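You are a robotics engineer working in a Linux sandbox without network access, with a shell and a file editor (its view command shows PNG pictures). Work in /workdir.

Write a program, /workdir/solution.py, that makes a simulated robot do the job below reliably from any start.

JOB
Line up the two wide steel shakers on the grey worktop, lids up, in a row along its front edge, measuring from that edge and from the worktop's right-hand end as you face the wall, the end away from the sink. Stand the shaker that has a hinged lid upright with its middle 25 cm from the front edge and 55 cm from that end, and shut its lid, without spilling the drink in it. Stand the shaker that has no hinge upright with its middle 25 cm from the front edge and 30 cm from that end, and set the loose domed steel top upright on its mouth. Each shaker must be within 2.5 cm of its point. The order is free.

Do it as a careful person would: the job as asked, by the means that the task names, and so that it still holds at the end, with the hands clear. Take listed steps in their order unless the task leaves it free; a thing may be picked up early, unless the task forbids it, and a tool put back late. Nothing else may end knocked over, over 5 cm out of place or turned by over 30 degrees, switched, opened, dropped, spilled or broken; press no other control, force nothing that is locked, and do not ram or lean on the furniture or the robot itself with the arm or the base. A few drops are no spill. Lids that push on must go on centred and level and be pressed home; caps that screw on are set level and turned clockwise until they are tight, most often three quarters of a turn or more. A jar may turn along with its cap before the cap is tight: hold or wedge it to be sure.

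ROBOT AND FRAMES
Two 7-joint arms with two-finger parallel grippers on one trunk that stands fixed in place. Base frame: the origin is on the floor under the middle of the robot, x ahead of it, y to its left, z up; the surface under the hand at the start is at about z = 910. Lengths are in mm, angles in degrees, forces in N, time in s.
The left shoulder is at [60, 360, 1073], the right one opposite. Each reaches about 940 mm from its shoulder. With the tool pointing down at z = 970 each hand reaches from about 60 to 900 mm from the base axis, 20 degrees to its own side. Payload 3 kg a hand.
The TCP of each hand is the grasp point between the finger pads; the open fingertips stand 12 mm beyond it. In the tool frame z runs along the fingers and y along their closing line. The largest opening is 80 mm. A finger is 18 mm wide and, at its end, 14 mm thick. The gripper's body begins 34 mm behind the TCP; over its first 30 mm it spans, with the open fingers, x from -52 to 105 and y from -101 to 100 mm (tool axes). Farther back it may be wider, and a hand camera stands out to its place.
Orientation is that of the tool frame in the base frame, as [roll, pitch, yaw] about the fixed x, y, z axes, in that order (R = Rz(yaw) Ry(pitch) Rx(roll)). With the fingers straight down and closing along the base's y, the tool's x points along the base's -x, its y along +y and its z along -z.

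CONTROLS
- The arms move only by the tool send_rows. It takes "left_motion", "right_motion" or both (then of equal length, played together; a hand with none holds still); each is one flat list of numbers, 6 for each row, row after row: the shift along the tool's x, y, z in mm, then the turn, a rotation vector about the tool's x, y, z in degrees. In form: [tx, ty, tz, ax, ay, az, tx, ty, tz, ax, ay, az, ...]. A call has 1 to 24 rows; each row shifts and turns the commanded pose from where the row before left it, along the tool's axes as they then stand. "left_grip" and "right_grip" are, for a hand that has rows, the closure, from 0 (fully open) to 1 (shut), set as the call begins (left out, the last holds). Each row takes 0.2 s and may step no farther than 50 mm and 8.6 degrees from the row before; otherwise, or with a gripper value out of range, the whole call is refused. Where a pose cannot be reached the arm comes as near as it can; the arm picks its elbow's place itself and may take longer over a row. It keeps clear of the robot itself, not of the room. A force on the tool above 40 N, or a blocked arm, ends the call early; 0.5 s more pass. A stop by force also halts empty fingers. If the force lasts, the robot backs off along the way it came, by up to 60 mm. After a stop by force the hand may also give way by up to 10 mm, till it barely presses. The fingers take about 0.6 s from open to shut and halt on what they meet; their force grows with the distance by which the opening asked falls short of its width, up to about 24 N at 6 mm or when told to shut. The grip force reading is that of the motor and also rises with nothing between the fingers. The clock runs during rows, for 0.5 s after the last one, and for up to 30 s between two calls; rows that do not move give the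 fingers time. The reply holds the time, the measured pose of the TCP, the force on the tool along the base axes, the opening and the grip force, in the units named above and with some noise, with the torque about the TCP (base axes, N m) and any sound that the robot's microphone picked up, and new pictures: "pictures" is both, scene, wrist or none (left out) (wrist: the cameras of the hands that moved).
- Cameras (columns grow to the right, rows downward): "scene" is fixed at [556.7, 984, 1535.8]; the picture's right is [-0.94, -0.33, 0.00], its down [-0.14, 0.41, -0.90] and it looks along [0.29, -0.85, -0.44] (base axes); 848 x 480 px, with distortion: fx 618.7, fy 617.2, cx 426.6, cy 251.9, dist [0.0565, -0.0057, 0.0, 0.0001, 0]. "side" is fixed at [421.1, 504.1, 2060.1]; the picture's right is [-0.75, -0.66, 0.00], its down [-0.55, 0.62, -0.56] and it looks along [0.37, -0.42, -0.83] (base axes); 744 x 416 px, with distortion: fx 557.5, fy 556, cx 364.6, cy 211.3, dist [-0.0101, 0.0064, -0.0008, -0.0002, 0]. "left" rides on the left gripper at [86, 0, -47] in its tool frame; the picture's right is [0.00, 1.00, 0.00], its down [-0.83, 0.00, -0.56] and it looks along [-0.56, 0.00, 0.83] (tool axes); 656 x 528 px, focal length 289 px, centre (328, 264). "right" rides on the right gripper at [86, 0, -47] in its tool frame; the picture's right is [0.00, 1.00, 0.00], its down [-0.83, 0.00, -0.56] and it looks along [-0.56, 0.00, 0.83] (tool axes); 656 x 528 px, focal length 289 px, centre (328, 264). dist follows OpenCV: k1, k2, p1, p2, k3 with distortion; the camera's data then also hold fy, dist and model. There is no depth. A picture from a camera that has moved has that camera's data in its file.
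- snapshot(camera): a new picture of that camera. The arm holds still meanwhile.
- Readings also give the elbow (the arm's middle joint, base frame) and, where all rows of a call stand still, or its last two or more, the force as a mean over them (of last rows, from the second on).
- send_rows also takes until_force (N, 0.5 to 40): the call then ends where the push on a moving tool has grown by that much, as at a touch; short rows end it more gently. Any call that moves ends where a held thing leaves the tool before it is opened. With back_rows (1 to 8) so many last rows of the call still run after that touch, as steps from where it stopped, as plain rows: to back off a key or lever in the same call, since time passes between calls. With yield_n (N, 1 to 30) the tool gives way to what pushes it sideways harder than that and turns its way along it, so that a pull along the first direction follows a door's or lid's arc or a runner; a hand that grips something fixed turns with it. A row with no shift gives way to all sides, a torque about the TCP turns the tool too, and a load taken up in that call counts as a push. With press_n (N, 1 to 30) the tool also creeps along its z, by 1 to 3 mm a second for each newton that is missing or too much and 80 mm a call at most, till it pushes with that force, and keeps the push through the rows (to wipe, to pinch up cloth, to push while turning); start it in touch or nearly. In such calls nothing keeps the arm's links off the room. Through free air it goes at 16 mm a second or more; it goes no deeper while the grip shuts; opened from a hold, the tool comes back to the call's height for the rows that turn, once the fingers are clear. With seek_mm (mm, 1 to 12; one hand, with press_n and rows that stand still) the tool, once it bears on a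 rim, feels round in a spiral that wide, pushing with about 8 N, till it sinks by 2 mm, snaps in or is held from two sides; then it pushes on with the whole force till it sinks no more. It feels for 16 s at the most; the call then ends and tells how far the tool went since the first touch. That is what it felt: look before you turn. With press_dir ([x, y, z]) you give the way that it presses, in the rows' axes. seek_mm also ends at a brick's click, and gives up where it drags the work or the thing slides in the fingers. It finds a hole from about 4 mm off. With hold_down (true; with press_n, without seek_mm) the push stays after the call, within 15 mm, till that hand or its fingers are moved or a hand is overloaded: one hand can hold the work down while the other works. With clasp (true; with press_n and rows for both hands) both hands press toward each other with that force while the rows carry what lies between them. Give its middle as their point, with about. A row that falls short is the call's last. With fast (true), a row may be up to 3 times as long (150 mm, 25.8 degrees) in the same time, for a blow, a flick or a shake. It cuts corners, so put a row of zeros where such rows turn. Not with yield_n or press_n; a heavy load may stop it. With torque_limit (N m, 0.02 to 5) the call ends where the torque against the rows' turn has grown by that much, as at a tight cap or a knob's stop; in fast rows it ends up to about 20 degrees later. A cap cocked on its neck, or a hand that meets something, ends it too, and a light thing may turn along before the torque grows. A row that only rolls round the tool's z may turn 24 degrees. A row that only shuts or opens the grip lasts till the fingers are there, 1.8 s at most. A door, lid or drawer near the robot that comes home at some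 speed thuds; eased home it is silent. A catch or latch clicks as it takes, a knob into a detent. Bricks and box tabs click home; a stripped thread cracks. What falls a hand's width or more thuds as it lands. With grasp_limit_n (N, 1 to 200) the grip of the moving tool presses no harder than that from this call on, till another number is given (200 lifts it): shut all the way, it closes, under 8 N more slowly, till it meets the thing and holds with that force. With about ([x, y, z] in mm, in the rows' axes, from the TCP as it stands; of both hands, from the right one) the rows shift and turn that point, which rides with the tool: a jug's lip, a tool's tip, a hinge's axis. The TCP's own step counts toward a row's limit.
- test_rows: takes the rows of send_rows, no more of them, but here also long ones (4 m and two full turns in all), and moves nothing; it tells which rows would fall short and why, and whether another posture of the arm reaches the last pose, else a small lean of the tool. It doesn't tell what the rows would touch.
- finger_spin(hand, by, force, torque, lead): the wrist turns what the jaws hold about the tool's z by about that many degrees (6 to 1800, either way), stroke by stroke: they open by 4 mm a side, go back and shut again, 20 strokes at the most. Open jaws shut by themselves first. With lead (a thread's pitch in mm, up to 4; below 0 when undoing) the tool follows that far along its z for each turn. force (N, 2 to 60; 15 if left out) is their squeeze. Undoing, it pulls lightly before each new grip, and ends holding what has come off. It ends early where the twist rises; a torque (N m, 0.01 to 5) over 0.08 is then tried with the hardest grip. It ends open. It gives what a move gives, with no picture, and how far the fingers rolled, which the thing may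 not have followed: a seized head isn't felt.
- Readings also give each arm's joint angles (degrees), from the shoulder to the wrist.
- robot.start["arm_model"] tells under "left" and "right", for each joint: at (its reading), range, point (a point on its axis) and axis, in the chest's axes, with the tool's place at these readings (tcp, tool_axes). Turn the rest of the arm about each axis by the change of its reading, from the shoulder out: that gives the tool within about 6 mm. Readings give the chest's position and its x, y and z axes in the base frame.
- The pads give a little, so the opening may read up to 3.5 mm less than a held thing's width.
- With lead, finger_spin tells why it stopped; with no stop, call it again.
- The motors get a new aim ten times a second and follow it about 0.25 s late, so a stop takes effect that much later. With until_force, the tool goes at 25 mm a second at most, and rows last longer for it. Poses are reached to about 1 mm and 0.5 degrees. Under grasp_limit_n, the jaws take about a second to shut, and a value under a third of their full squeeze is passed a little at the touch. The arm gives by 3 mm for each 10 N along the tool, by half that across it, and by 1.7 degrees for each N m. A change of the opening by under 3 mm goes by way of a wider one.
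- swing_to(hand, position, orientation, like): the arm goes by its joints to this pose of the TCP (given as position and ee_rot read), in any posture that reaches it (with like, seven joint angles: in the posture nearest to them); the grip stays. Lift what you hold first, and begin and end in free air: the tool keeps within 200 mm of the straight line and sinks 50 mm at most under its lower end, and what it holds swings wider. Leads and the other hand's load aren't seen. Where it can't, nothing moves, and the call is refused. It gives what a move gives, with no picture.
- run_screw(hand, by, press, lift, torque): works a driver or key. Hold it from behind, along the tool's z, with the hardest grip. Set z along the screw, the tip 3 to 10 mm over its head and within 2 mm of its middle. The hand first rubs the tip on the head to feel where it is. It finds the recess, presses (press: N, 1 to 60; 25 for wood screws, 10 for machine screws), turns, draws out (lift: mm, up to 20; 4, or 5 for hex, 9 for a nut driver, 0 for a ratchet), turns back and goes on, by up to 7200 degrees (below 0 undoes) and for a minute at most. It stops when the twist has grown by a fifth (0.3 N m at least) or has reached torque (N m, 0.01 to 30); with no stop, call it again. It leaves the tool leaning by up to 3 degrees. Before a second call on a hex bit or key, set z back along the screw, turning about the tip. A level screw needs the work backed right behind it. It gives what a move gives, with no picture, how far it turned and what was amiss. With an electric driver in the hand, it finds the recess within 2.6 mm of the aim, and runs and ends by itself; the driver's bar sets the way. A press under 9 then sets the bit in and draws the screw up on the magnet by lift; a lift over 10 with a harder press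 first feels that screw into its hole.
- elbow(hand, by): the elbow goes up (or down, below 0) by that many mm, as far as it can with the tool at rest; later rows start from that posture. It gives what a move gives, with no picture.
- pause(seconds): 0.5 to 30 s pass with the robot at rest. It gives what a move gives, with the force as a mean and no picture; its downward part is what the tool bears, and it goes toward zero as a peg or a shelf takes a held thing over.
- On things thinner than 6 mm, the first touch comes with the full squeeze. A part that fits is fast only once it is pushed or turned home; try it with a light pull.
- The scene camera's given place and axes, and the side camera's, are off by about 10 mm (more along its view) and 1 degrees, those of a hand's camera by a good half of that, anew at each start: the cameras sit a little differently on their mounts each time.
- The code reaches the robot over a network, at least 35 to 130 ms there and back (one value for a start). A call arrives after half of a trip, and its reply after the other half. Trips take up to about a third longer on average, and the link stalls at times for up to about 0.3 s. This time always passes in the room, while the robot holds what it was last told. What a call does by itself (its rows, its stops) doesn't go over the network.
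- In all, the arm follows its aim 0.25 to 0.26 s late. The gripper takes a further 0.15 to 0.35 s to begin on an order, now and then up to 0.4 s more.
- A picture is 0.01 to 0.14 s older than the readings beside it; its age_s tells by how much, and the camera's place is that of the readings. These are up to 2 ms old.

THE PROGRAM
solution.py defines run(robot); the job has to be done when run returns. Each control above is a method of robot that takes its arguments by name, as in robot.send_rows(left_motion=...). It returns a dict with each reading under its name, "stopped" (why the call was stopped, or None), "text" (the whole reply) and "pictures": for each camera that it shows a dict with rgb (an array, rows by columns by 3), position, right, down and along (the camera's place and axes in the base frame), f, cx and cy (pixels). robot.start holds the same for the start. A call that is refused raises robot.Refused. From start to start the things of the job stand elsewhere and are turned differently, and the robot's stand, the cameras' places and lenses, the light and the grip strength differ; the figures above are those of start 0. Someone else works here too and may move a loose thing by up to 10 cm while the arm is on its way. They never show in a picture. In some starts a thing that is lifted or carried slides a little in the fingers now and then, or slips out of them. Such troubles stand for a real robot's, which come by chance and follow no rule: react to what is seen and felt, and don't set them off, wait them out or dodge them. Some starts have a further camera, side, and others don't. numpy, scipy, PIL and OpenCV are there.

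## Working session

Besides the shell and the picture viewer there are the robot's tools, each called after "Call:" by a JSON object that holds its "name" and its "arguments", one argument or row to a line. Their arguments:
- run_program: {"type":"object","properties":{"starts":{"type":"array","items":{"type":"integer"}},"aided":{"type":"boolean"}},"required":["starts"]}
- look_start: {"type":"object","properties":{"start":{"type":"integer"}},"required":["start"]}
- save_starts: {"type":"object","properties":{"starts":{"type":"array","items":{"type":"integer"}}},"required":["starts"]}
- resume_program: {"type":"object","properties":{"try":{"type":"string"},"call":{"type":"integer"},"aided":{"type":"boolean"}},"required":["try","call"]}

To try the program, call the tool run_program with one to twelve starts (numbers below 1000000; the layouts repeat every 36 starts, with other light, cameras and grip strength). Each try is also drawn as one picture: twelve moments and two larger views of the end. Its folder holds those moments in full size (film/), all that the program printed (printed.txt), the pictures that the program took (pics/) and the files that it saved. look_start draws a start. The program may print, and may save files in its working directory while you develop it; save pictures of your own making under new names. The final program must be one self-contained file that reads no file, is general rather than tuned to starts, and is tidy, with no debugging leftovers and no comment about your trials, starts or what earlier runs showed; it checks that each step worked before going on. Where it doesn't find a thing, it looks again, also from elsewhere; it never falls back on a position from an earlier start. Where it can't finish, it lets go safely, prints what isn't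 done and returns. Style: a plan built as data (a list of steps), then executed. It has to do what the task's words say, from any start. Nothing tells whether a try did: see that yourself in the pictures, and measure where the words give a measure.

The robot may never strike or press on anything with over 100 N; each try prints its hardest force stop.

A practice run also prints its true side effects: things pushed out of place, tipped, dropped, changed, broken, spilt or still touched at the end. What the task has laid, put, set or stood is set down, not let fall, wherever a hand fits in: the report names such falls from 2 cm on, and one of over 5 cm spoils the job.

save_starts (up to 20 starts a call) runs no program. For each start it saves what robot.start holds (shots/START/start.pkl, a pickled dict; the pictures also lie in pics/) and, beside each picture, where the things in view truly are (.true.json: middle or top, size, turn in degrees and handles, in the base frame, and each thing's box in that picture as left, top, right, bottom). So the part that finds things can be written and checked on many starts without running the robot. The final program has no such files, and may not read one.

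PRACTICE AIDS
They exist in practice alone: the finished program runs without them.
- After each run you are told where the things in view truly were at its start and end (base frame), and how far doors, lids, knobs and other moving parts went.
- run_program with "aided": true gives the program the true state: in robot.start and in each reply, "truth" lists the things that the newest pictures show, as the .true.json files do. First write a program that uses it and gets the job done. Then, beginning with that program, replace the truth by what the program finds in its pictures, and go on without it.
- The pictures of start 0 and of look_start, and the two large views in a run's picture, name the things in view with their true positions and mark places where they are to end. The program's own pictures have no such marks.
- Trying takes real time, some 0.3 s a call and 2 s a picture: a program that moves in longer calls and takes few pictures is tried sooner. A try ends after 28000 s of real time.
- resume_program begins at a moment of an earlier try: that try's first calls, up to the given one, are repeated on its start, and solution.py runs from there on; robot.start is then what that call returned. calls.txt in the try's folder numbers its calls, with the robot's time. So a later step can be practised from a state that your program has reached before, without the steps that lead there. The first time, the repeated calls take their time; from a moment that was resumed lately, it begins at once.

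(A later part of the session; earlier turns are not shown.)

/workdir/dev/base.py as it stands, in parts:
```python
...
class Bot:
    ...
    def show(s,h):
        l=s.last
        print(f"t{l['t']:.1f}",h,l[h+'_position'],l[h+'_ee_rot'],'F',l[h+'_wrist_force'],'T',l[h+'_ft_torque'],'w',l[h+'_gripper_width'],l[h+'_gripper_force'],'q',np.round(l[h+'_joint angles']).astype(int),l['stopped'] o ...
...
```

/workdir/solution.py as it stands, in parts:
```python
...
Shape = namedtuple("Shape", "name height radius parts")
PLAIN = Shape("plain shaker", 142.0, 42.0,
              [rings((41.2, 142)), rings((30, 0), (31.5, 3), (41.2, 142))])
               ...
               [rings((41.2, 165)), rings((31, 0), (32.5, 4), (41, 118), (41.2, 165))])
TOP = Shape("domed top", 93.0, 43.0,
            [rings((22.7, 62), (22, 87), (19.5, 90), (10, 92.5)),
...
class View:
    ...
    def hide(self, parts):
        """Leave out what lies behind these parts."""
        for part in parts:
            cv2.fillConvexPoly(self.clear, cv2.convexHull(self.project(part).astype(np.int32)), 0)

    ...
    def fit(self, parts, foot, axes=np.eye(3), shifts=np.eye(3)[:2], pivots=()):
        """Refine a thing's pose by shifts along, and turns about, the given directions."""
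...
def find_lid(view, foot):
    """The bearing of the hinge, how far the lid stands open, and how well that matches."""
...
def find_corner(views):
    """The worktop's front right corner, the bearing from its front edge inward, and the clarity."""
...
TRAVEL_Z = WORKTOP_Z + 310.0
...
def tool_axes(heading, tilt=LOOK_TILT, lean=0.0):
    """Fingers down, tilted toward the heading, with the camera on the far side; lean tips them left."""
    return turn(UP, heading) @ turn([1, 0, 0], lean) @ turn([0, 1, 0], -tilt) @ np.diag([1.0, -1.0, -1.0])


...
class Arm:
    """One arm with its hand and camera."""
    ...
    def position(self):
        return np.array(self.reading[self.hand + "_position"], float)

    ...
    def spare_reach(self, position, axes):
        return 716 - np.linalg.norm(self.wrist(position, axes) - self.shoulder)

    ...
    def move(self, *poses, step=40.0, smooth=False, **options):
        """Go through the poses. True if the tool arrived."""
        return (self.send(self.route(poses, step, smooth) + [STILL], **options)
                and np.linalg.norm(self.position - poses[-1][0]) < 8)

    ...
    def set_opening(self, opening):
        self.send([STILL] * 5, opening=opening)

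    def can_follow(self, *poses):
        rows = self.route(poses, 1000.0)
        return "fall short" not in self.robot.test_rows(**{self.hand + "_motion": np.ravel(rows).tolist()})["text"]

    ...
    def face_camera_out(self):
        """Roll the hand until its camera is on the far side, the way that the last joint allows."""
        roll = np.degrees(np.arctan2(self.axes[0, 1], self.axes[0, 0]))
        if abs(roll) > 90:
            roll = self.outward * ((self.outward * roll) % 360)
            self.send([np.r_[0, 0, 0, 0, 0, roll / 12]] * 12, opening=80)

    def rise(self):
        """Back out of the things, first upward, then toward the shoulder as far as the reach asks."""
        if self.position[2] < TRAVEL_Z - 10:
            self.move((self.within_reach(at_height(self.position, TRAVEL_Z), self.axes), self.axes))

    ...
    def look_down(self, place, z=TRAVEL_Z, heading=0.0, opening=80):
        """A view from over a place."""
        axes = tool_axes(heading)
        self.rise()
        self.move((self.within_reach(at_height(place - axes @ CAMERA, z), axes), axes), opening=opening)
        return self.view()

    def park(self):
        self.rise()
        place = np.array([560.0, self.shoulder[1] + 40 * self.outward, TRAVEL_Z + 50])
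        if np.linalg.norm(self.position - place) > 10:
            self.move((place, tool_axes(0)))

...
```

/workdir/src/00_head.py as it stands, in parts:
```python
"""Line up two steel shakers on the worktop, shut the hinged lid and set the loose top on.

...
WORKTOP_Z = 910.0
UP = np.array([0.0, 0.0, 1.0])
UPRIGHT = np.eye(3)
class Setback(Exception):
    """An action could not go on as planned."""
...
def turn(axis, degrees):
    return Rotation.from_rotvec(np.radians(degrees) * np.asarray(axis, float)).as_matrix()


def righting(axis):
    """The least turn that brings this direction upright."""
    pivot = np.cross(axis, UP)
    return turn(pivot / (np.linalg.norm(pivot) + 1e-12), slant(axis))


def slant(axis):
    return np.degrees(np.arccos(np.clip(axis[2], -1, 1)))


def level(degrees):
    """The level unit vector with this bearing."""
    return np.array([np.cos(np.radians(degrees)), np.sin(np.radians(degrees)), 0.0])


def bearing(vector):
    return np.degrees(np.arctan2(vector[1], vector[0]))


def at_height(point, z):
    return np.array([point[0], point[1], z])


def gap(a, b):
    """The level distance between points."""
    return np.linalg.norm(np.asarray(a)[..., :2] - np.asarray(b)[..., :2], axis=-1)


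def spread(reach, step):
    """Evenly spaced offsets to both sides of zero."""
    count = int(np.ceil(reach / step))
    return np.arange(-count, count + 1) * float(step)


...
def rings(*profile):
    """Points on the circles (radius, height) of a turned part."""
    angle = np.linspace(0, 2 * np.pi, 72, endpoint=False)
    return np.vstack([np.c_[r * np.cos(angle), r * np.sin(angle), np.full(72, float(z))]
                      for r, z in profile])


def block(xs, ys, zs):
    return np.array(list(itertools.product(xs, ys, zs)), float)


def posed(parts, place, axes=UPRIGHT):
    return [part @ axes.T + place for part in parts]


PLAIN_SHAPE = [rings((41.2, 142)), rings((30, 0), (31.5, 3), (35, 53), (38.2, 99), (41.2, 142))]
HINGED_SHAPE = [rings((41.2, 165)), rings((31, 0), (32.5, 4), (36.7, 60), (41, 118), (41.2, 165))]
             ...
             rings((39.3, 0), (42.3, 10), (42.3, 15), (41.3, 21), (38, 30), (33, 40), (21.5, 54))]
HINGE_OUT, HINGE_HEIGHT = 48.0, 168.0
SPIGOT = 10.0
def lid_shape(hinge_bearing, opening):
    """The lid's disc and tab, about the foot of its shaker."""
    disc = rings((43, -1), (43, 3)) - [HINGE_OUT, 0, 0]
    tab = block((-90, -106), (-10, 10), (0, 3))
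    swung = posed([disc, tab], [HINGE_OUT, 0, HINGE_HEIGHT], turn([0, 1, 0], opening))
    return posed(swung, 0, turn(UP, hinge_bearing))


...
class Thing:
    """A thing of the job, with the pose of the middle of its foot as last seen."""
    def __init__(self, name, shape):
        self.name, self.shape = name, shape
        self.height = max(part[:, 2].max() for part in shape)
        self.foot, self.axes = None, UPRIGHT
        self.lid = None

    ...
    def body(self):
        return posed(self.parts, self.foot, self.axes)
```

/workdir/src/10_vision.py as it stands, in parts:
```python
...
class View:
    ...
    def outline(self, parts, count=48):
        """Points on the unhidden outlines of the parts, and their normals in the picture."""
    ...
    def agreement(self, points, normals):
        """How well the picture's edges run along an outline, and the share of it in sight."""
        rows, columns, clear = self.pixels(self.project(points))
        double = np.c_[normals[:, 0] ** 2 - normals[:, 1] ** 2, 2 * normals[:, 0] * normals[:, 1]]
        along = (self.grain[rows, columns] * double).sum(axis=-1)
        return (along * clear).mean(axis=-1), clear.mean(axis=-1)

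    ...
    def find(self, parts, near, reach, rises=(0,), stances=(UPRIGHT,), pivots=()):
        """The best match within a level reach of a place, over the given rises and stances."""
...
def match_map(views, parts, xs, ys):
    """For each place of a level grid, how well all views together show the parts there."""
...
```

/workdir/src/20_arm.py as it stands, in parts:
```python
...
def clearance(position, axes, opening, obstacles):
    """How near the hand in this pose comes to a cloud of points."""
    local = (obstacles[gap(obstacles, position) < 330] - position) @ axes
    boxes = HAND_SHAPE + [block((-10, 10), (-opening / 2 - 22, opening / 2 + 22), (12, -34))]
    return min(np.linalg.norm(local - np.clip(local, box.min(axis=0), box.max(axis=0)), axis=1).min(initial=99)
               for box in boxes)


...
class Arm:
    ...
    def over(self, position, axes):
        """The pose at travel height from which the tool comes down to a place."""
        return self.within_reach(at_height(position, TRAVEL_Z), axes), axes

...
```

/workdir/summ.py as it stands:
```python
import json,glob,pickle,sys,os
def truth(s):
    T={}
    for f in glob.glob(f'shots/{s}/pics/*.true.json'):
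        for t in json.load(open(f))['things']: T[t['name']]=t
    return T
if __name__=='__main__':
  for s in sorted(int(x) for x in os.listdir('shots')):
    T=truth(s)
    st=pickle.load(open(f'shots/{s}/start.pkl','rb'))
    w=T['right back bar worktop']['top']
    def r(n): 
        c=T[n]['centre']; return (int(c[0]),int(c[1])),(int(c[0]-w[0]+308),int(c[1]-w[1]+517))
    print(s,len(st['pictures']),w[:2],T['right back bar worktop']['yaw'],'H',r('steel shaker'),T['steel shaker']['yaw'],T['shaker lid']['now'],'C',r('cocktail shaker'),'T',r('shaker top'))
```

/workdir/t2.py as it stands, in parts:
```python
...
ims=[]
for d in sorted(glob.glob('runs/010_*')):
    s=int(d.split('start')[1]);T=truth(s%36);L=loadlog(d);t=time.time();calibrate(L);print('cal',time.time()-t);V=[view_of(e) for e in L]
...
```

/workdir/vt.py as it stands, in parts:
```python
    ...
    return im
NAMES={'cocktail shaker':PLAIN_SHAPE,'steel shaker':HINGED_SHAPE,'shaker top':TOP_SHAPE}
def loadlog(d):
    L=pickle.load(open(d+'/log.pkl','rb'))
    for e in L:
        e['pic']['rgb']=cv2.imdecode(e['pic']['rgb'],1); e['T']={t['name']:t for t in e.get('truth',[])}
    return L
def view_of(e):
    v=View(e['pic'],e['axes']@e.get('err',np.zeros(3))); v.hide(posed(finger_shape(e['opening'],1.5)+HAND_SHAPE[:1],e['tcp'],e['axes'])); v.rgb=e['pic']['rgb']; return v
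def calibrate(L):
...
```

View /workdir/pics/z.png

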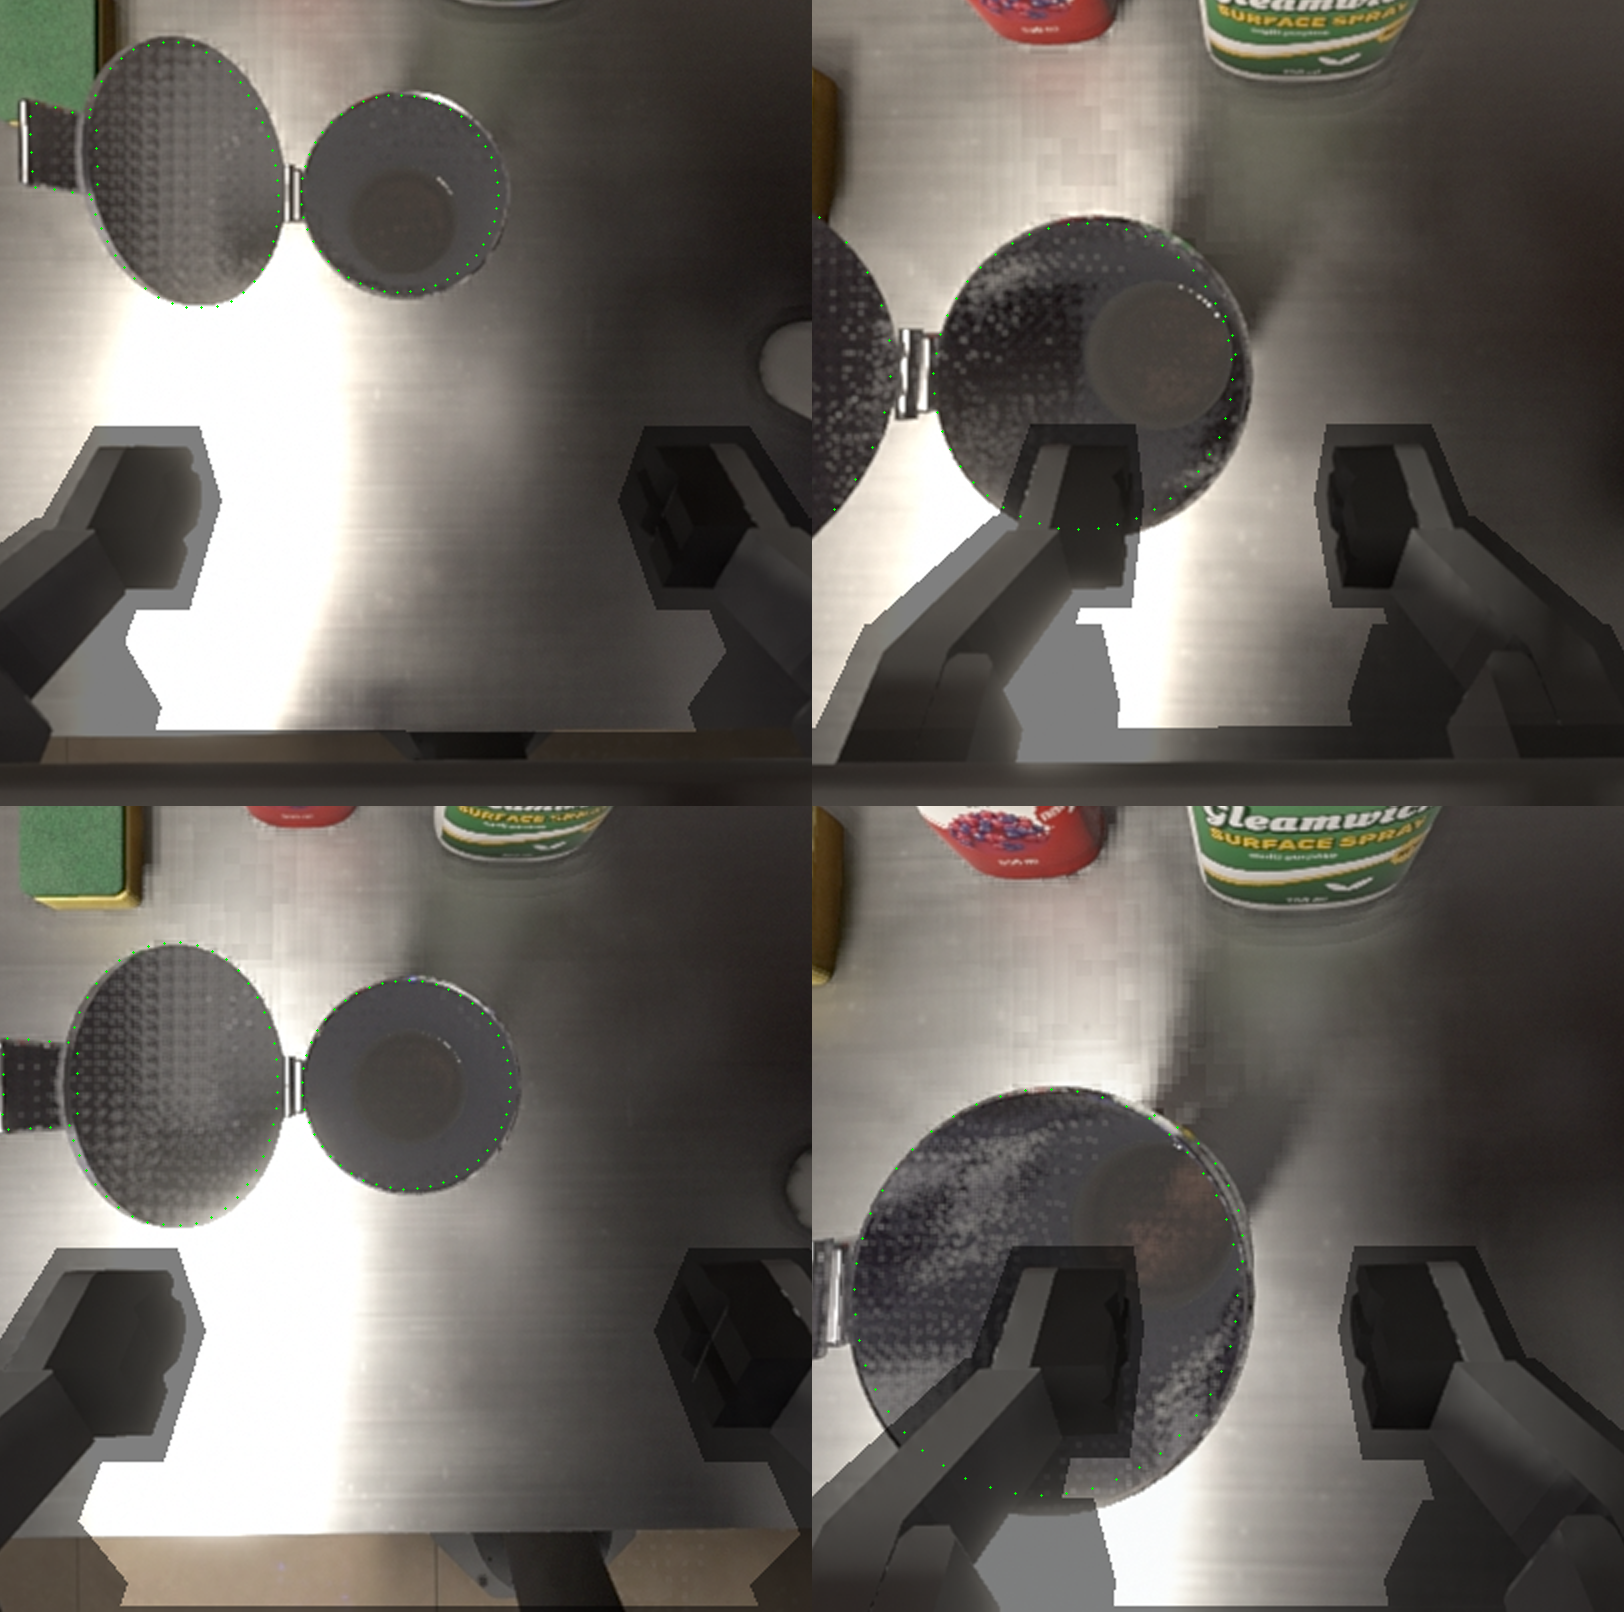

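```bash
cd /workdir && cat > t6.py <<'E'
from vt import *
D=[]
for d in sorted(glob.glob('runs/010_*')):
    L=loadlog(d);calibrate(L)
    for e in L: D.append((view_of(e),e))
def descend(name,make,p,steps):
    data=[]
    for v,e in D:
        if name in e['T']:
            t=e['T'][name]; c=np.r_[t['centre'][:2],910]
            if v.agreement(*v.outline(posed(make(p,t),c)))[1]>.8 and gap(v.eye,c)<260: data.append([v,t,v.find(make(p,t),c,4).place,c])
    def sc(p): return np.mean([v.agreement(*v.outline(posed(make(p,t),f),160))[0] for v,t,f,c in data])
    best=sc(p); print(name,len(data),best)
    for it in range(3):
        for k in p:
            for s in(1,-1):
                while True:
                    q=dict(p); q[k]=round(q[k]+s*steps.get(k,.4),2); b=sc(q)
                    if b>best+2e-4: p,best=q,b
                    else: break
        for x in data: x[2]=x[0].fit(make(p,x[1]),x[2],UPRIGHT,np.eye(3)[:2]).place
        best=sc(p); E=np.array([x[2]-x[3] for x in data]); print(round(best,3),p,E.mean(0),E.std(0))
def H(p,t):
    disc=rings((p['lr'],p['l0']),(p['lr'],p['l1']))-[48,0,0]; tab=block((-90,-p['tl']),(-p['tw'],p['tw']),(p['t0'],p['t0']+2))
    return [rings((p['rim'],165)),rings((p['r0'],0),(p['r0']+1.5,4),(p['r1'],60),(p['r2'],118),(p['rim'],165))]+posed(posed([disc,tab],[48,0,168],turn([0,1,0],115.2)),0,turn(UP,90+t['yaw']))
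descend('steel shaker',H,dict(rim=42.8,r0=31,r1=36.7,r2=41,lr=43.5,l0=-1,l1=3,tl=106,tw=10,t0=0),{})
descend('cocktail shaker',lambda p,t:[rings((p['rim'],142)),rings((p['r0'],0),(p['r0']+1.5,3),(p['r1'],53),(p['r2'],99),(p['rim'],142))],dict(rim=41.2,r0=30,r1=35,r2=38.2),{'rim':.2})
descend('shaker top',lambda p,t:[rings((p['c0'],p['z0']),(p['c1'],87),(p['c2'],90.5),(10,92.5)),rings((39.3,0),(p['a'],10),(p['a'],15),(p['b'],21),(p['c'],30),(p['d'],40),(p['e'],54))],dict(c0=22.7,z0=62,c1=22,c2=19.5,a=42.3,b=41.3,c=38,d=33,e=21.5),{'z0':1,'a':.2,'c0':.2,'c1':.2})
E
python3 t6.py
```

```text
steel shaker 17 0.68681323107094
0.706 {'rim': 43.2, 'r0': 31.8, 'r1': 36.7, 'r2': 41.8, 'lr': 42.7, 'l0': -1.8, 'l1': 2.6, 'tl': 105.2, 'tw': 10, 't0': 2.0} [-0.15 -0.8   0.  ] [1.66 1.64 0.  ]
0.71 {'rim': 43.2, 'r0': 31.8, 'r1': 36.7, 'r2': 42.2, 'lr': 42.7, 'l0': -1.8, 'l1': 2.2, 'tl': 104.4, 'tw': 10.8, 't0': 2.0} [-0.18 -0.79  0.  ] [1.64 1.66 0.  ]
0.71 {'rim': 43.2, 'r0': 32.2, 'r1': 36.7, 'r2': 42.2, 'lr': 42.7, 'l0': -1.8, 'l1': 2.2, 'tl': 104.4, 'tw': 10.8, 't0': 2.0} [-0.15 -0.79  0.  ] [1.64 1.65 0.  ]
cocktail shaker 22 0.7797872936196929
0.78 {'rim': 41.0, 'r0': 29.6, 'r1': 35, 'r2': 39.4} [-0.28  0.47  0.  ] [0.92 1.58 0.  ]
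0.781 {'rim': 41.2, 'r0': 29.2, 'r1': 35, 'r2': 39.4} [-0.28  0.42  0.  ] [0.92 1.52 0.  ]
0.781 {'rim': 41.2, 'r0': 29.2, 'r1': 35.4, 'r2': 39.4} [-0.28  0.42  0.  ] [0.92 1.53 0.  ]
shaker top 25 0.6903683078920434
0.704 {'c0': 22.1, 'z0': 61, 'c1': 22, 'c2': 19.5, 'a': 42.7, 'b': 42.5, 'c': 38.4, 'd': 33, 'e': 21.5} [-0.49  1.15  0.  ] [1.58 1.29 0.  ]
0.704 {'c0': 21.9, 'z0': 61, 'c1': 22, 'c2': 19.5, 'a': 42.7, 'b': 42.5, 'c': 38.4, 'd': 33, 'e': 21.5} [-0.5   1.15  0.  ] [1.58 1.3  0.  ]
0.708 {'c0': 21.9, 'z0': 61, 'c1': 22, 'c2': 21.5, 'a': 42.5, 'b': 42.5, 'c': 38.4, 'd': 33, 'e': 21.5} [-0.71  1.28  0.  ] [1.64 1.25 0.  ]
```

```bash
cd /workdir && python3 - <<'E'
s=open('src/00_head.py').read()
a=s.index('PLAIN_SHAPE ='); b=s.index('HINGE_OUT, HINGE_HEIGHT')
s=s[:a]+'''PLAIN_SHAPE = [rings((41.2, 142)), rings((29.3, 0), (30.8, 3), (35.4, 53), (39.2, 99), (41.2, 142))]
HINGED_SHAPE = [rings((43.1, 165)), rings((32, 0), (33.5, 4), (37.5, 60), (42.2, 118), (43.1, 165))]
TOP_SHAPE = [rings((22, 61), (22, 87), (20.8, 90.5), (10, 92.5)),
             rings((39.3, 0), (42.5, 10), (42.5, 19), (38.4, 30), (33, 40), (21.5, 54))]
'''+s[b:]
s=s.replace("rings((43, -1), (43, 3))","rings((43, -1.8), (43, 2.2))").replace("block((-90, -106), (-10, 10), (0, 3))","block((-90, -105), (-10.7, 10.7), (2, 4))")
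s=s.replace("        self.foot, self.axes = None, UPRIGHT\n","        self.radius = max(part[:, 0].max() for part in shape)\n        self.foot, self.axes = None, UPRIGHT\n")
open('src/00_head.py','w').write(s)
E
cat > src/30_job.py <<'E'


# ---------------------------------------------------------------------------- the job

SEEN = 0.42
LIFT = 10.0
CAP_GRIP = 75.0
TILTS = (20, 27, 34, 41, 48, 55)
SURVEYS = [{"right": [(680, -380, 0), (740, -120, 0)], "left": [(780, 120, 0), (800, 320, 0)]},
           {"right": [(600, -500, -20), (800, -400, 20), (800, -150, 20)],
            "left": [(640, 0, -20), (820, 200, -20), (780, 430, 15)]}]

Grip = namedtuple("Grip", "offset axes opening widths awkwardness")


def rim_grips(shaker):
    """Pinches of the wall at one side of the mouth, as deep as the gripper's face allows."""
    for side, heading, tilt in itertools.product((-1, 1), range(-60, 61, 10), TILTS):
        depth = min(16.0, 35 * np.cos(np.radians(tilt)) - 15 * np.sin(np.radians(tilt)) - 6)
        offset = (shaker.height - depth) * UP + (shaker.radius - 2) * level(heading + 90 * side)
        yield Grip(offset, tool_axes(heading, tilt, -4 * side), 34, (1.5, 14), abs(tilt - 29) / 4)


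def cap_grips(top):
    """Grips across the small cap on the dome."""
    for heading, tilt in itertools.product(range(-90, 91, 10), TILTS):
        yield Grip(CAP_GRIP * top.axes[:, 2], tool_axes(heading, tilt), 80, (36, 52), abs(tilt - 34) / 4)


class Job:
    """What is known of the worktop, and the actions and checks that the plan is made of."""

    def __init__(self, robot):
        self.right, self.left = Arm(robot, "right"), Arm(robot, "left")
        self.plain = Thing("plain shaker", PLAIN_SHAPE)
        self.hinged = Thing("hinged shaker", HINGED_SHAPE)
        self.top = Thing("domed top", TOP_SHAPE)
        self.things = [self.top, self.plain, self.hinged]
        self.corner = None
        self.lid_pressed = False
        self.held = None

    def point(self, from_front, from_end):
        return self.corner.place + self.corner.axes @ [from_front, from_end, 0]

    def use(self, arm):
        """Get the other arm out of this one's way."""
        (self.left if arm is self.right else self.right).park()
        return arm

    def arm_for(self, thing):
        return self.use(self.left if thing is self.hinged else self.right)

    # ------------------------------------------------------------------------ finding things

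    def survey(self):
        """Look over the whole worktop, then from elsewhere, till all that is missing has been seen."""
        for places in SURVEYS:
            views = [self.use(arm).look_down(np.array([x, y, 0.0]), TRAVEL_Z + 50, heading)
                     for arm in (self.left, self.right) for x, y, heading in places[arm.hand]]
            if self.corner is None:
                corner = find_corner(views[-len(places["right"]):])
                if corner.quality < 0.55:
                    continue
                self.corner = corner
            for thing in self.things:
                if thing.foot is None:
                    self.spot(thing, views)
            if self.all_found():
                return

    def spot(self, thing, views):
        """Find a thing that stands anywhere on the worktop, clear of the other ones."""
        xs, ys = (c + np.arange(30, far, 4.0) for c, far in zip(self.corner.place, (530, 950)))
        quality = match_map(views, posed(thing.shape, WORKTOP_Z * UP), xs, ys)
        places = block(xs, ys, [WORKTOP_Z]).reshape(len(xs), len(ys), 3)
        for other in self.others(thing):
            quality[gap(places, other.foot) < 70] = 0
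        if quality.max() > SEEN:
            thing.foot, thing.axes = places.reshape(-1, 3)[quality.argmax()], UPRIGHT

    def others(self, thing):
        return [other for other in self.things if other is not thing and other.foot is not None]

    def all_found(self):
        return self.corner is not None and all(thing.foot is not None for thing in self.things)

    def follow(self, thing, view, reach):
        """Update a thing's place from a view. False if it doesn't show within reach of the last one."""
        if thing is self.top:
            return self.follow_top(view, reach)
        match = view.find(thing.shape, thing.foot, reach)
        if match.quality < SEEN or any(gap(match.place, other.foot) < 60 for other in self.others(thing)
                                       if other.foot[2] < WORKTOP_Z + 20):
            return False
        thing.foot = match.place
        return True

    def follow_top(self, view, reach):
        """The top may stand on the worktop, or sit level or askew on the plain shaker's mouth."""
        matches = []
        if reach > 50 or not self.top_is_up():
            matches.append(view.find(TOP_SHAPE, at_height(self.top.foot, WORKTOP_Z), reach))
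        if self.plain.foot is not None and gap(self.top.foot, self.plain.foot) < reach:
            askew = [UPRIGHT] + [turn(level(way), angle) for angle in (6, 12, 18) for way in range(0, 360, 30)]
            matches.append(view.find(TOP_SHAPE, self.seat(), 10, (0, 5, 10), askew, np.eye(3)[:2]))
        match = max(matches, key=lambda found: found.quality, default=None)
        if match is None or match.quality < SEEN:
            return False
        self.top.foot, self.top.axes = match.place, match.axes
        return True

    def sight(self, thing):
        """Look at a thing from above, and again from elsewhere if it doesn't show."""
        for z, heading, reach in ((TRAVEL_Z, 0, 130), (TRAVEL_Z + 50, 25, 180), (TRAVEL_Z, 0, 40)):
            if thing.foot is None:
                self.survey()
            if thing.foot is None:
                break
            arm = self.arm_for(thing)
            view = arm.look_down(thing.foot, z, heading)
            if self.follow(thing, view, 20) or self.follow(thing, view, reach):
                return view
            if heading:
                thing.foot = None
        raise Setback(f"the {thing.name} is nowhere to be seen")

    def seat(self):
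        """Where the top's foot lies when it sits in the plain shaker's mouth."""
        return self.plain.foot + (self.plain.height - SPIGOT) * UP

    def top_is_up(self):
        return self.top.foot is not None and self.top.foot[2] > WORKTOP_Z + 60

    # ------------------------------------------------------------------------ handling things

    def obstacles(self, thing):
        """Points on the other things, on this one's lid and along the clutter at the wall."""
        wall = [self.point(495, along) + z * UP for along in range(450, 1000, 25) for z in range(0, 280, 25)]
        lid = thing.body[len(thing.shape):]
        return np.vstack([wall] + lid + [part for other in self.others(thing) for part in other.body])

    def choose_grip(self, arm, thing, goal):
        """The roomiest grip with which the arm can take the thing and bring its foot to the goal."""
        obstacles = self.obstacles(thing)
        natural = bearing(thing.foot - arm.shoulder) / 2
        ranked = []
        for grip in cap_grips(thing) if thing is self.top else rim_grips(thing):
            start, end = thing.foot + grip.offset, goal + grip.offset
            spare = min(arm.spare_reach(place + 40 * UP, grip.axes) for place in (start, end))
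            if spare < 4:
                continue
            down = np.linspace(start + 40 * UP, arm.over(start, grip.axes)[0], 4)
            room = min(clearance(place, grip.axes, grip.opening, obstacles) for place in (start, *down))
            if room > 3:
                twist = abs(bearing(grip.axes[:, 0]) - natural)
                ranked.append((min(room, 18) + min(spare, 40) / 4 - twist / 10 - grip.awkwardness, grip))
        for _, grip in sorted(ranked, key=lambda entry: -entry[0])[:20]:
            start, end = thing.foot + grip.offset, goal + grip.offset
            places = (arm.over(start, grip.axes)[0], start + 40 * UP, start, end, end + 40 * UP)
            if arm.can_follow(*[(place, grip.axes) for place in places]):
                return grip
        raise Setback(f"there is no way to grip the {thing.name}")

    def take(self, thing, goal):
        """Come down on a thing in stages, watching that it stays there, and grip it."""
        arm = self.arm_for(thing)
        grip = self.choose_grip(arm, thing, goal)
        high = arm.over(thing.foot + grip.offset, grip.axes)[0]
        arm.reach((high, grip.axes), opening=grip.opening)
        stages = int(np.ceil((high[2] - thing.foot[2] - grip.offset[2] - 40) / 45))
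        for share in np.linspace(0, 1, stages + 1):
            hover = thing.foot + grip.offset + 40 * UP
            if share:
                arm.reach((high + share * (hover - high), grip.axes), step=25, until_force=2)
            if not self.follow(thing, arm.view(), 10):
                raise Setback(f"the {thing.name} is no longer under the hand")
        target = thing.foot + grip.offset
        arm.reach((target + 30 * UP, grip.axes), (target, grip.axes), step=10, until_force=2)
        arm.set_opening(0)
        self.held = (arm, thing, grip, arm.axes.T @ (thing.foot - arm.position), arm.axes.T @ thing.axes)
        self.check_hold()
        return arm

    def check_hold(self):
        """Update the held thing's pose, and make sure that it is still between the fingers."""
        arm, thing, grip, offset, stance = self.held
        thing.foot, thing.axes = arm.position + arm.axes @ offset, arm.axes @ stance
        if not grip.widths[0] < arm.opening < grip.widths[1]:
            self.let_go()
            raise Setback(f"the fingers don't hold the {thing.name}")

    def bring(self, foot, **options):
        """Move the held thing, upright, till its foot is there. True if nothing stopped it."""
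        arm, thing = self.held[:2]
        correction = righting(thing.axes[:, 2])
        free = arm.move((foot + correction @ (arm.position - thing.foot), correction @ arm.axes), **options)
        self.check_hold()
        return free

    def set_down(self):
        """Lower the held thing till something bears it, and let go."""
        thing = self.held[1]
        if thing.foot[2] > WORKTOP_Z + 30 and gap(thing.foot, self.plain.foot) > 88:
            self.bring(at_height(thing.foot, WORKTOP_Z + 25), step=20, smooth=True)
        self.bring(at_height(thing.foot, WORKTOP_Z - 8), step=3, until_force=2.5)
        self.let_go()

    def let_go(self):
        arm, thing, grip = self.held[:3]
        self.held = None
        thing.foot, thing.axes = at_height(thing.foot, WORKTOP_Z), UPRIGHT
        arm.set_opening(grip.opening)
        arm.rise()

    def carry(self, thing, goal):
        """Move a thing to a place on the worktop, keeping it just above the surface."""
        self.take(thing, goal)
        if self.bring(thing.foot + LIFT * UP, step=5):
            self.bring(at_height(goal, thing.foot[2]), step=15, smooth=True)
        self.set_down()

    # ------------------------------------------------------------------------ steps and their checks

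    def stands(self, shaker, point):
        view = self.sight(shaker)
        if shaker is self.hinged:
            shaker.lid = find_lid(view, shaker.foot)
        return gap(shaker.foot, self.point(*point)) < 11

    def stand(self, shaker, point):
        self.carry(shaker, self.point(*point))

    def lid_is_shut(self):
        view = self.sight(self.hinged)
        self.hinged.lid = find_lid(view, self.hinged.foot)
        return self.lid_pressed and self.hinged.lid[1] < 20

    def shut_lid(self):
        """Push the lid over along its arc with the shut fingertips, then press it down."""
        arm = self.arm_for(self.hinged)
        hinge, opening = self.hinged.lid
        inward = -level(hinge)
        pivot = self.hinged.foot + HINGE_HEIGHT * UP - HINGE_OUT * inward
        axes = tool_axes(np.clip(hinge - 110, -35, 40))

        def behind(angle, radius=82.0, off=16.0):
            cos, sin = np.cos(np.radians(angle)), np.sin(np.radians(angle))
            return pivot + (radius * cos - off * sin) * inward + (radius * sin + off * cos) * UP, axes

        start = behind(opening + 7, 85, 35)
        arm.reach(arm.over(*start), opening=0)
        arm.reach(start, step=15, until_force=3)
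        arm.reach(*[behind(angle) for angle in np.r_[np.arange(opening - 2, 10, -7), 10]], step=12)
        touched = not arm.move(behind(0, 70, 0), step=3, until_force=8)
        self.lid_pressed = touched and abs(arm.position[2] - pivot[2] - 22) < 10
        arm.rise()

    def top_is_on(self):
        self.sight(self.top)
        return self.top_is_up() and slant(self.top.axes[:, 2]) < 4

    def put_top_on(self):
        """Lift the top beside the shaker, see how it hangs, and ease it into the mouth."""
        top, plain = self.top, self.plain
        arm = self.take(top, self.seat())
        over_rim = self.seat()[2] + SPIGOT + 6
        self.bring(at_height(top.foot, over_rim), step=25, smooth=True)
        for _ in range(4):
            beside = at_height(plain.foot - 92 * level(bearing(arm.axes[:, 0])), over_rim)
            self.bring(beside, step=20, smooth=True)
            if not self.see_top_and_mouth(arm):
                break
            self.bring(self.seat() + (SPIGOT + 4) * UP, step=20, smooth=True)
            self.bring(self.seat() - 6 * UP, step=2, until_force=3)
            if top.foot[2] < self.seat()[2] + 3:
                return self.let_go()
            self.bring(at_height(top.foot, over_rim + 3), step=5)
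        self.bring(beside, step=20, smooth=True)
        self.set_down()

    def see_top_and_mouth(self, arm):
        """Measure the held top and the plain shaker's mouth in one picture."""
        view = arm.view()
        across = arm.axes[:, 1]
        swung = [turn(across, angle) @ self.top.axes for angle in spread(12, 4)]
        match = view.find(TOP_SHAPE, self.top.foot, 14, spread(12, 3), swung, [across])
        if match.quality < SEEN:
            return False
        self.held = (*self.held[:3], arm.axes.T @ (match.place - arm.position), arm.axes.T @ match.axes)
        self.check_hold()
        view.hide(self.top.body)
        return self.follow(self.plain, view, 15)

    def recover(self):
        """Put down whatever is held and get the hands clear of the things."""
        if self.held:
            self.set_down()
        for arm in (self.left, self.right):
            arm.rise()


# ---------------------------------------------------------------------------- the plan

Step = namedtuple("Step", "aim is_done act")
PLAIN_POINT, HINGED_POINT = (250, 300), (250, 550)
ATTEMPTS = 7


def make_plan(job):
    return [
        Step("find the worktop's corner and the three things", job.all_found, job.survey),
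        Step("stand the plain shaker on its point",
             partial(job.stands, job.plain, PLAIN_POINT), partial(job.stand, job.plain, PLAIN_POINT)),
        Step("stand the hinged shaker on its point",
             partial(job.stands, job.hinged, HINGED_POINT), partial(job.stand, job.hinged, HINGED_POINT)),
        Step("shut the hinged lid", job.lid_is_shut, job.shut_lid),
        Step("set the domed top on the plain shaker", job.top_is_on, job.put_top_on),
    ]


def carry_out(step, job, robot):
    """Act until the step's check holds. False if it doesn't after all attempts."""
    for attempts_left in range(ATTEMPTS, -1, -1):
        try:
            job.recover()
            if step.is_done():
                return True
            if attempts_left:
                step.act()
        except (Setback, robot.Refused) as setback:
            print(f"{step.aim}: {setback}")
    return False


def run(robot):
    job = Job(robot)
    for arm in (job.left, job.right):
        arm.face_camera_out()
    plan = make_plan(job)
    for number, step in enumerate(plan):
        if not carry_out(step, job, robot):
            print("Not done:", "; ".join(later.aim for later in plan[number:]))
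            break
    job.recover()
    for arm in (job.left, job.right):
        arm.park()
E
cat > dev/wrap.py <<'E'


# ======================= development logging
import pickle, sys
np.set_printoptions(precision=1, suppress=True, linewidth=200)
_run = run
def run(robot):
    log=[]; trace=open('trace.txt','w'); S={'truth':{}, 't':0}
    def note(*a): print(f"{S['t']:6.1f}",*a,file=trace,flush=True)
    def keep(r):
        if 't' in r: S['t']=r['t']
        for t in r.get('truth',[]) or []: S['truth'][t['name']]=t
    class R:
        def __getattr__(s,n): return getattr(robot,n)
        def send_rows(s,**k):
            r=robot.send_rows(**k); S['t']=r['t']; h='left' if 'left_motion' in k else 'right'
            note('   ',sys._getframe(2).f_code.co_name,h[0],len(k[h+'_motion'])//6,r[h+'_position'],np.round(r[h+'_ee_rot']),'F',r[h+'_wrist_force'],'T',r[h+'_ft_torque'],'w',r[h+'_gripper_width'],(r['stopped'] or '')[:90],[r[x] for x in r if 'hear' in x or 'sound' in x] or '')
            return r
        def snapshot(s,camera):
            r=robot.snapshot(camera=camera); keep(r); p=dict(r['pictures'][camera]); p['rgb']=cv2.imencode('.png',p['rgb'])[1]
            a=getattr(S['job'],camera); log.append(dict(tag=sys._getframe(2).f_code.co_name,pic=p,truth=r.get('truth',[]),tcp=a.position,axes=a.axes,opening=a.opening,hand=camera,t=S['t']))
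            note('  pic',len(log)-1,camera); return r
    N={'plain shaker':'cocktail shaker','hinged shaker':'steel shaker','domed top':'shaker top'}
    def err(th):
        t=S['truth'].get(N[th.name])
        if th.foot is None: return f'{th.name} None'
        o=f"{th.name} {th.foot} slant {slant(th.axes[:,2]):.1f}"
        if t: o+=f" ERR {th.foot+th.axes[:,2]*th.height/2-t['centre']} true tilt {t.get('tilt')}"
        if th.lid: o+=f" lid {np.array(th.lid)} true {S['truth'].get('shaker lid',{}).get('now')}"
        return o
    def spy(cls,name,after):
        f=getattr(cls,name)
        def g(self,*a,**k):
            r=f(self,*a,**k); note(name,after(self,r,*a)); return r
        setattr(cls,name,g)
    init=Job.__init__
    def _init(self,r): S['job']=self; init(self,r)
    Job.__init__=_init
    spy(View,'find',lambda s,r,parts,near,reach,*a:f"reach {reach} q {r.quality:.2f} {r.place} slant {slant(r.axes[:,2]):.1f}")
    spy(Job,'follow',lambda s,r,th,*a:f"{r} {err(th)}")
    spy(Job,'spot',lambda s,r,th,*a:f"{err(th)} corner {s.corner.place} {s.corner.quality:.2f} {bearing(s.corner.axes[:,0])}")
    spy(Job,'choose_grip',lambda s,r,*a:f"head {bearing(r.axes[:,0]):.0f} tilt {slant(-r.axes[:,2]):.0f} off {r.offset}")
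    spy(Job,'see_top_and_mouth',lambda s,r,*a:f"{r} {err(s.top)}")
    spy(Job,'stands',lambda s,r,th,*a:f"{r} {err(th)}")
    spy(Job,'lid_is_shut',lambda s,r,*a:f"{r} {err(s.hinged)} {s.lid_pressed}")
    spy(Job,'top_is_on',lambda s,r,*a:f"{r} {err(s.top)}")
    try: _run(R())
    finally:
        for e in log: e['err']=np.median(getattr(S['job'],e['hand']).mount_errors or [np.zeros(3)],axis=0)
        pickle.dump(log,open('log.pkl','wb'))
E
cat src/0* src/1* src/2* src/3* dev/wrap.py > solution.py && python3 -c "import ast;ast.parse(open('solution.py').read())"
```

```text
(no output)
```

Call:
{"name": "run_program", "arguments": {
  "starts": [0,12],
  "aided": true
}}

```text
start 0: the program ran to its end; ended at 174 s after 92 calls; force stops 0; side effects: none; picture: runs/011_start0/film.png
truly, at the start (base frame, mm): steel shaker middle [867.0, 150.0, 993.0], turned 0.0 degrees; right back bar worktop top [838.0, -33.0, 910.0], turned -90.0 degrees; shaker lid middle [867.0, 221.0, 1122.0], turned to 115.2 degrees (shut 0.0, open 120.0); cocktail shaker middle [717.0, -120.0, 981.0], turned 0.0 degrees; shaker top middle [763.0, -369.0, 956.0], turned 17.0 degrees; liqueur bottle middle [964.0, -276.0, 1556.0], turned -101.0 degrees
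truly, at the end (base frame, mm): steel shaker middle [778.0, -6.0, 993.0], turned -2.0 degrees; right back bar worktop top [838.0, -33.0, 910.0], turned -90.0 degrees; shaker lid middle [778.0, -7.0, 1080.0], turned to -0.0 degrees (shut 0.0, open 120.0); cocktail shaker middle [780.0, -250.0, 981.0], turned 5.0 degrees; shaker top middle [780.0, -250.0, 1088.0], turned 17.0 degrees
truly, parts that move: shaker lid turns from 0 (shut) to 120 (open) degrees: 115.2 at the start, -0 to 115.6 on the way, -0 at the end; spray bottle trigger turns from 0 (shut) to 20 (open) degrees: -0 at the start, -0 to -0 on the way, -0 at the end

start 12: the program ran to its end; ended at 222 s after 114 calls; force stops 0; side effects: none; picture: runs/011_start12/film.png
truly, at the start (base frame, mm): steel shaker middle [943.0, 250.0, 993.0], turned 0.0 degrees; right back bar worktop top [888.0, 67.0, 910.0], turned -90.0 degrees; shaker lid middle [943.0, 321.0, 1122.0], turned to 115.2 degrees (shut 0.0, open 120.0); cocktail shaker middle [830.0, -32.0, 981.0], turned -30.0 degrees; shaker top middle [885.0, -310.0, 956.0], turned -41.0 degrees
truly, at the end (base frame, mm): steel shaker middle [834.0, 114.0, 993.0], turned 17.0 degrees; right back bar worktop top [888.0, 67.0, 910.0], turned -90.0 degrees; shaker lid middle [835.0, 112.0, 1080.0], turned to -0.0 degrees (shut 0.0, open 120.0); cocktail shaker middle [829.0, -147.0, 981.0], turned -31.0 degrees; shaker top middle [828.0, -147.0, 1088.0], turned -42.0 degrees
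truly, parts that move: shaker lid turns from 0 (shut) to 120 (open) degrees: 115.2 at the start, -0 to 120 on the way, -0 at the end; spray bottle trigger turns from 0 (shut) to 20 (open) degrees: -0 at the start, -0 to -0 on the way, -0 at the end
```

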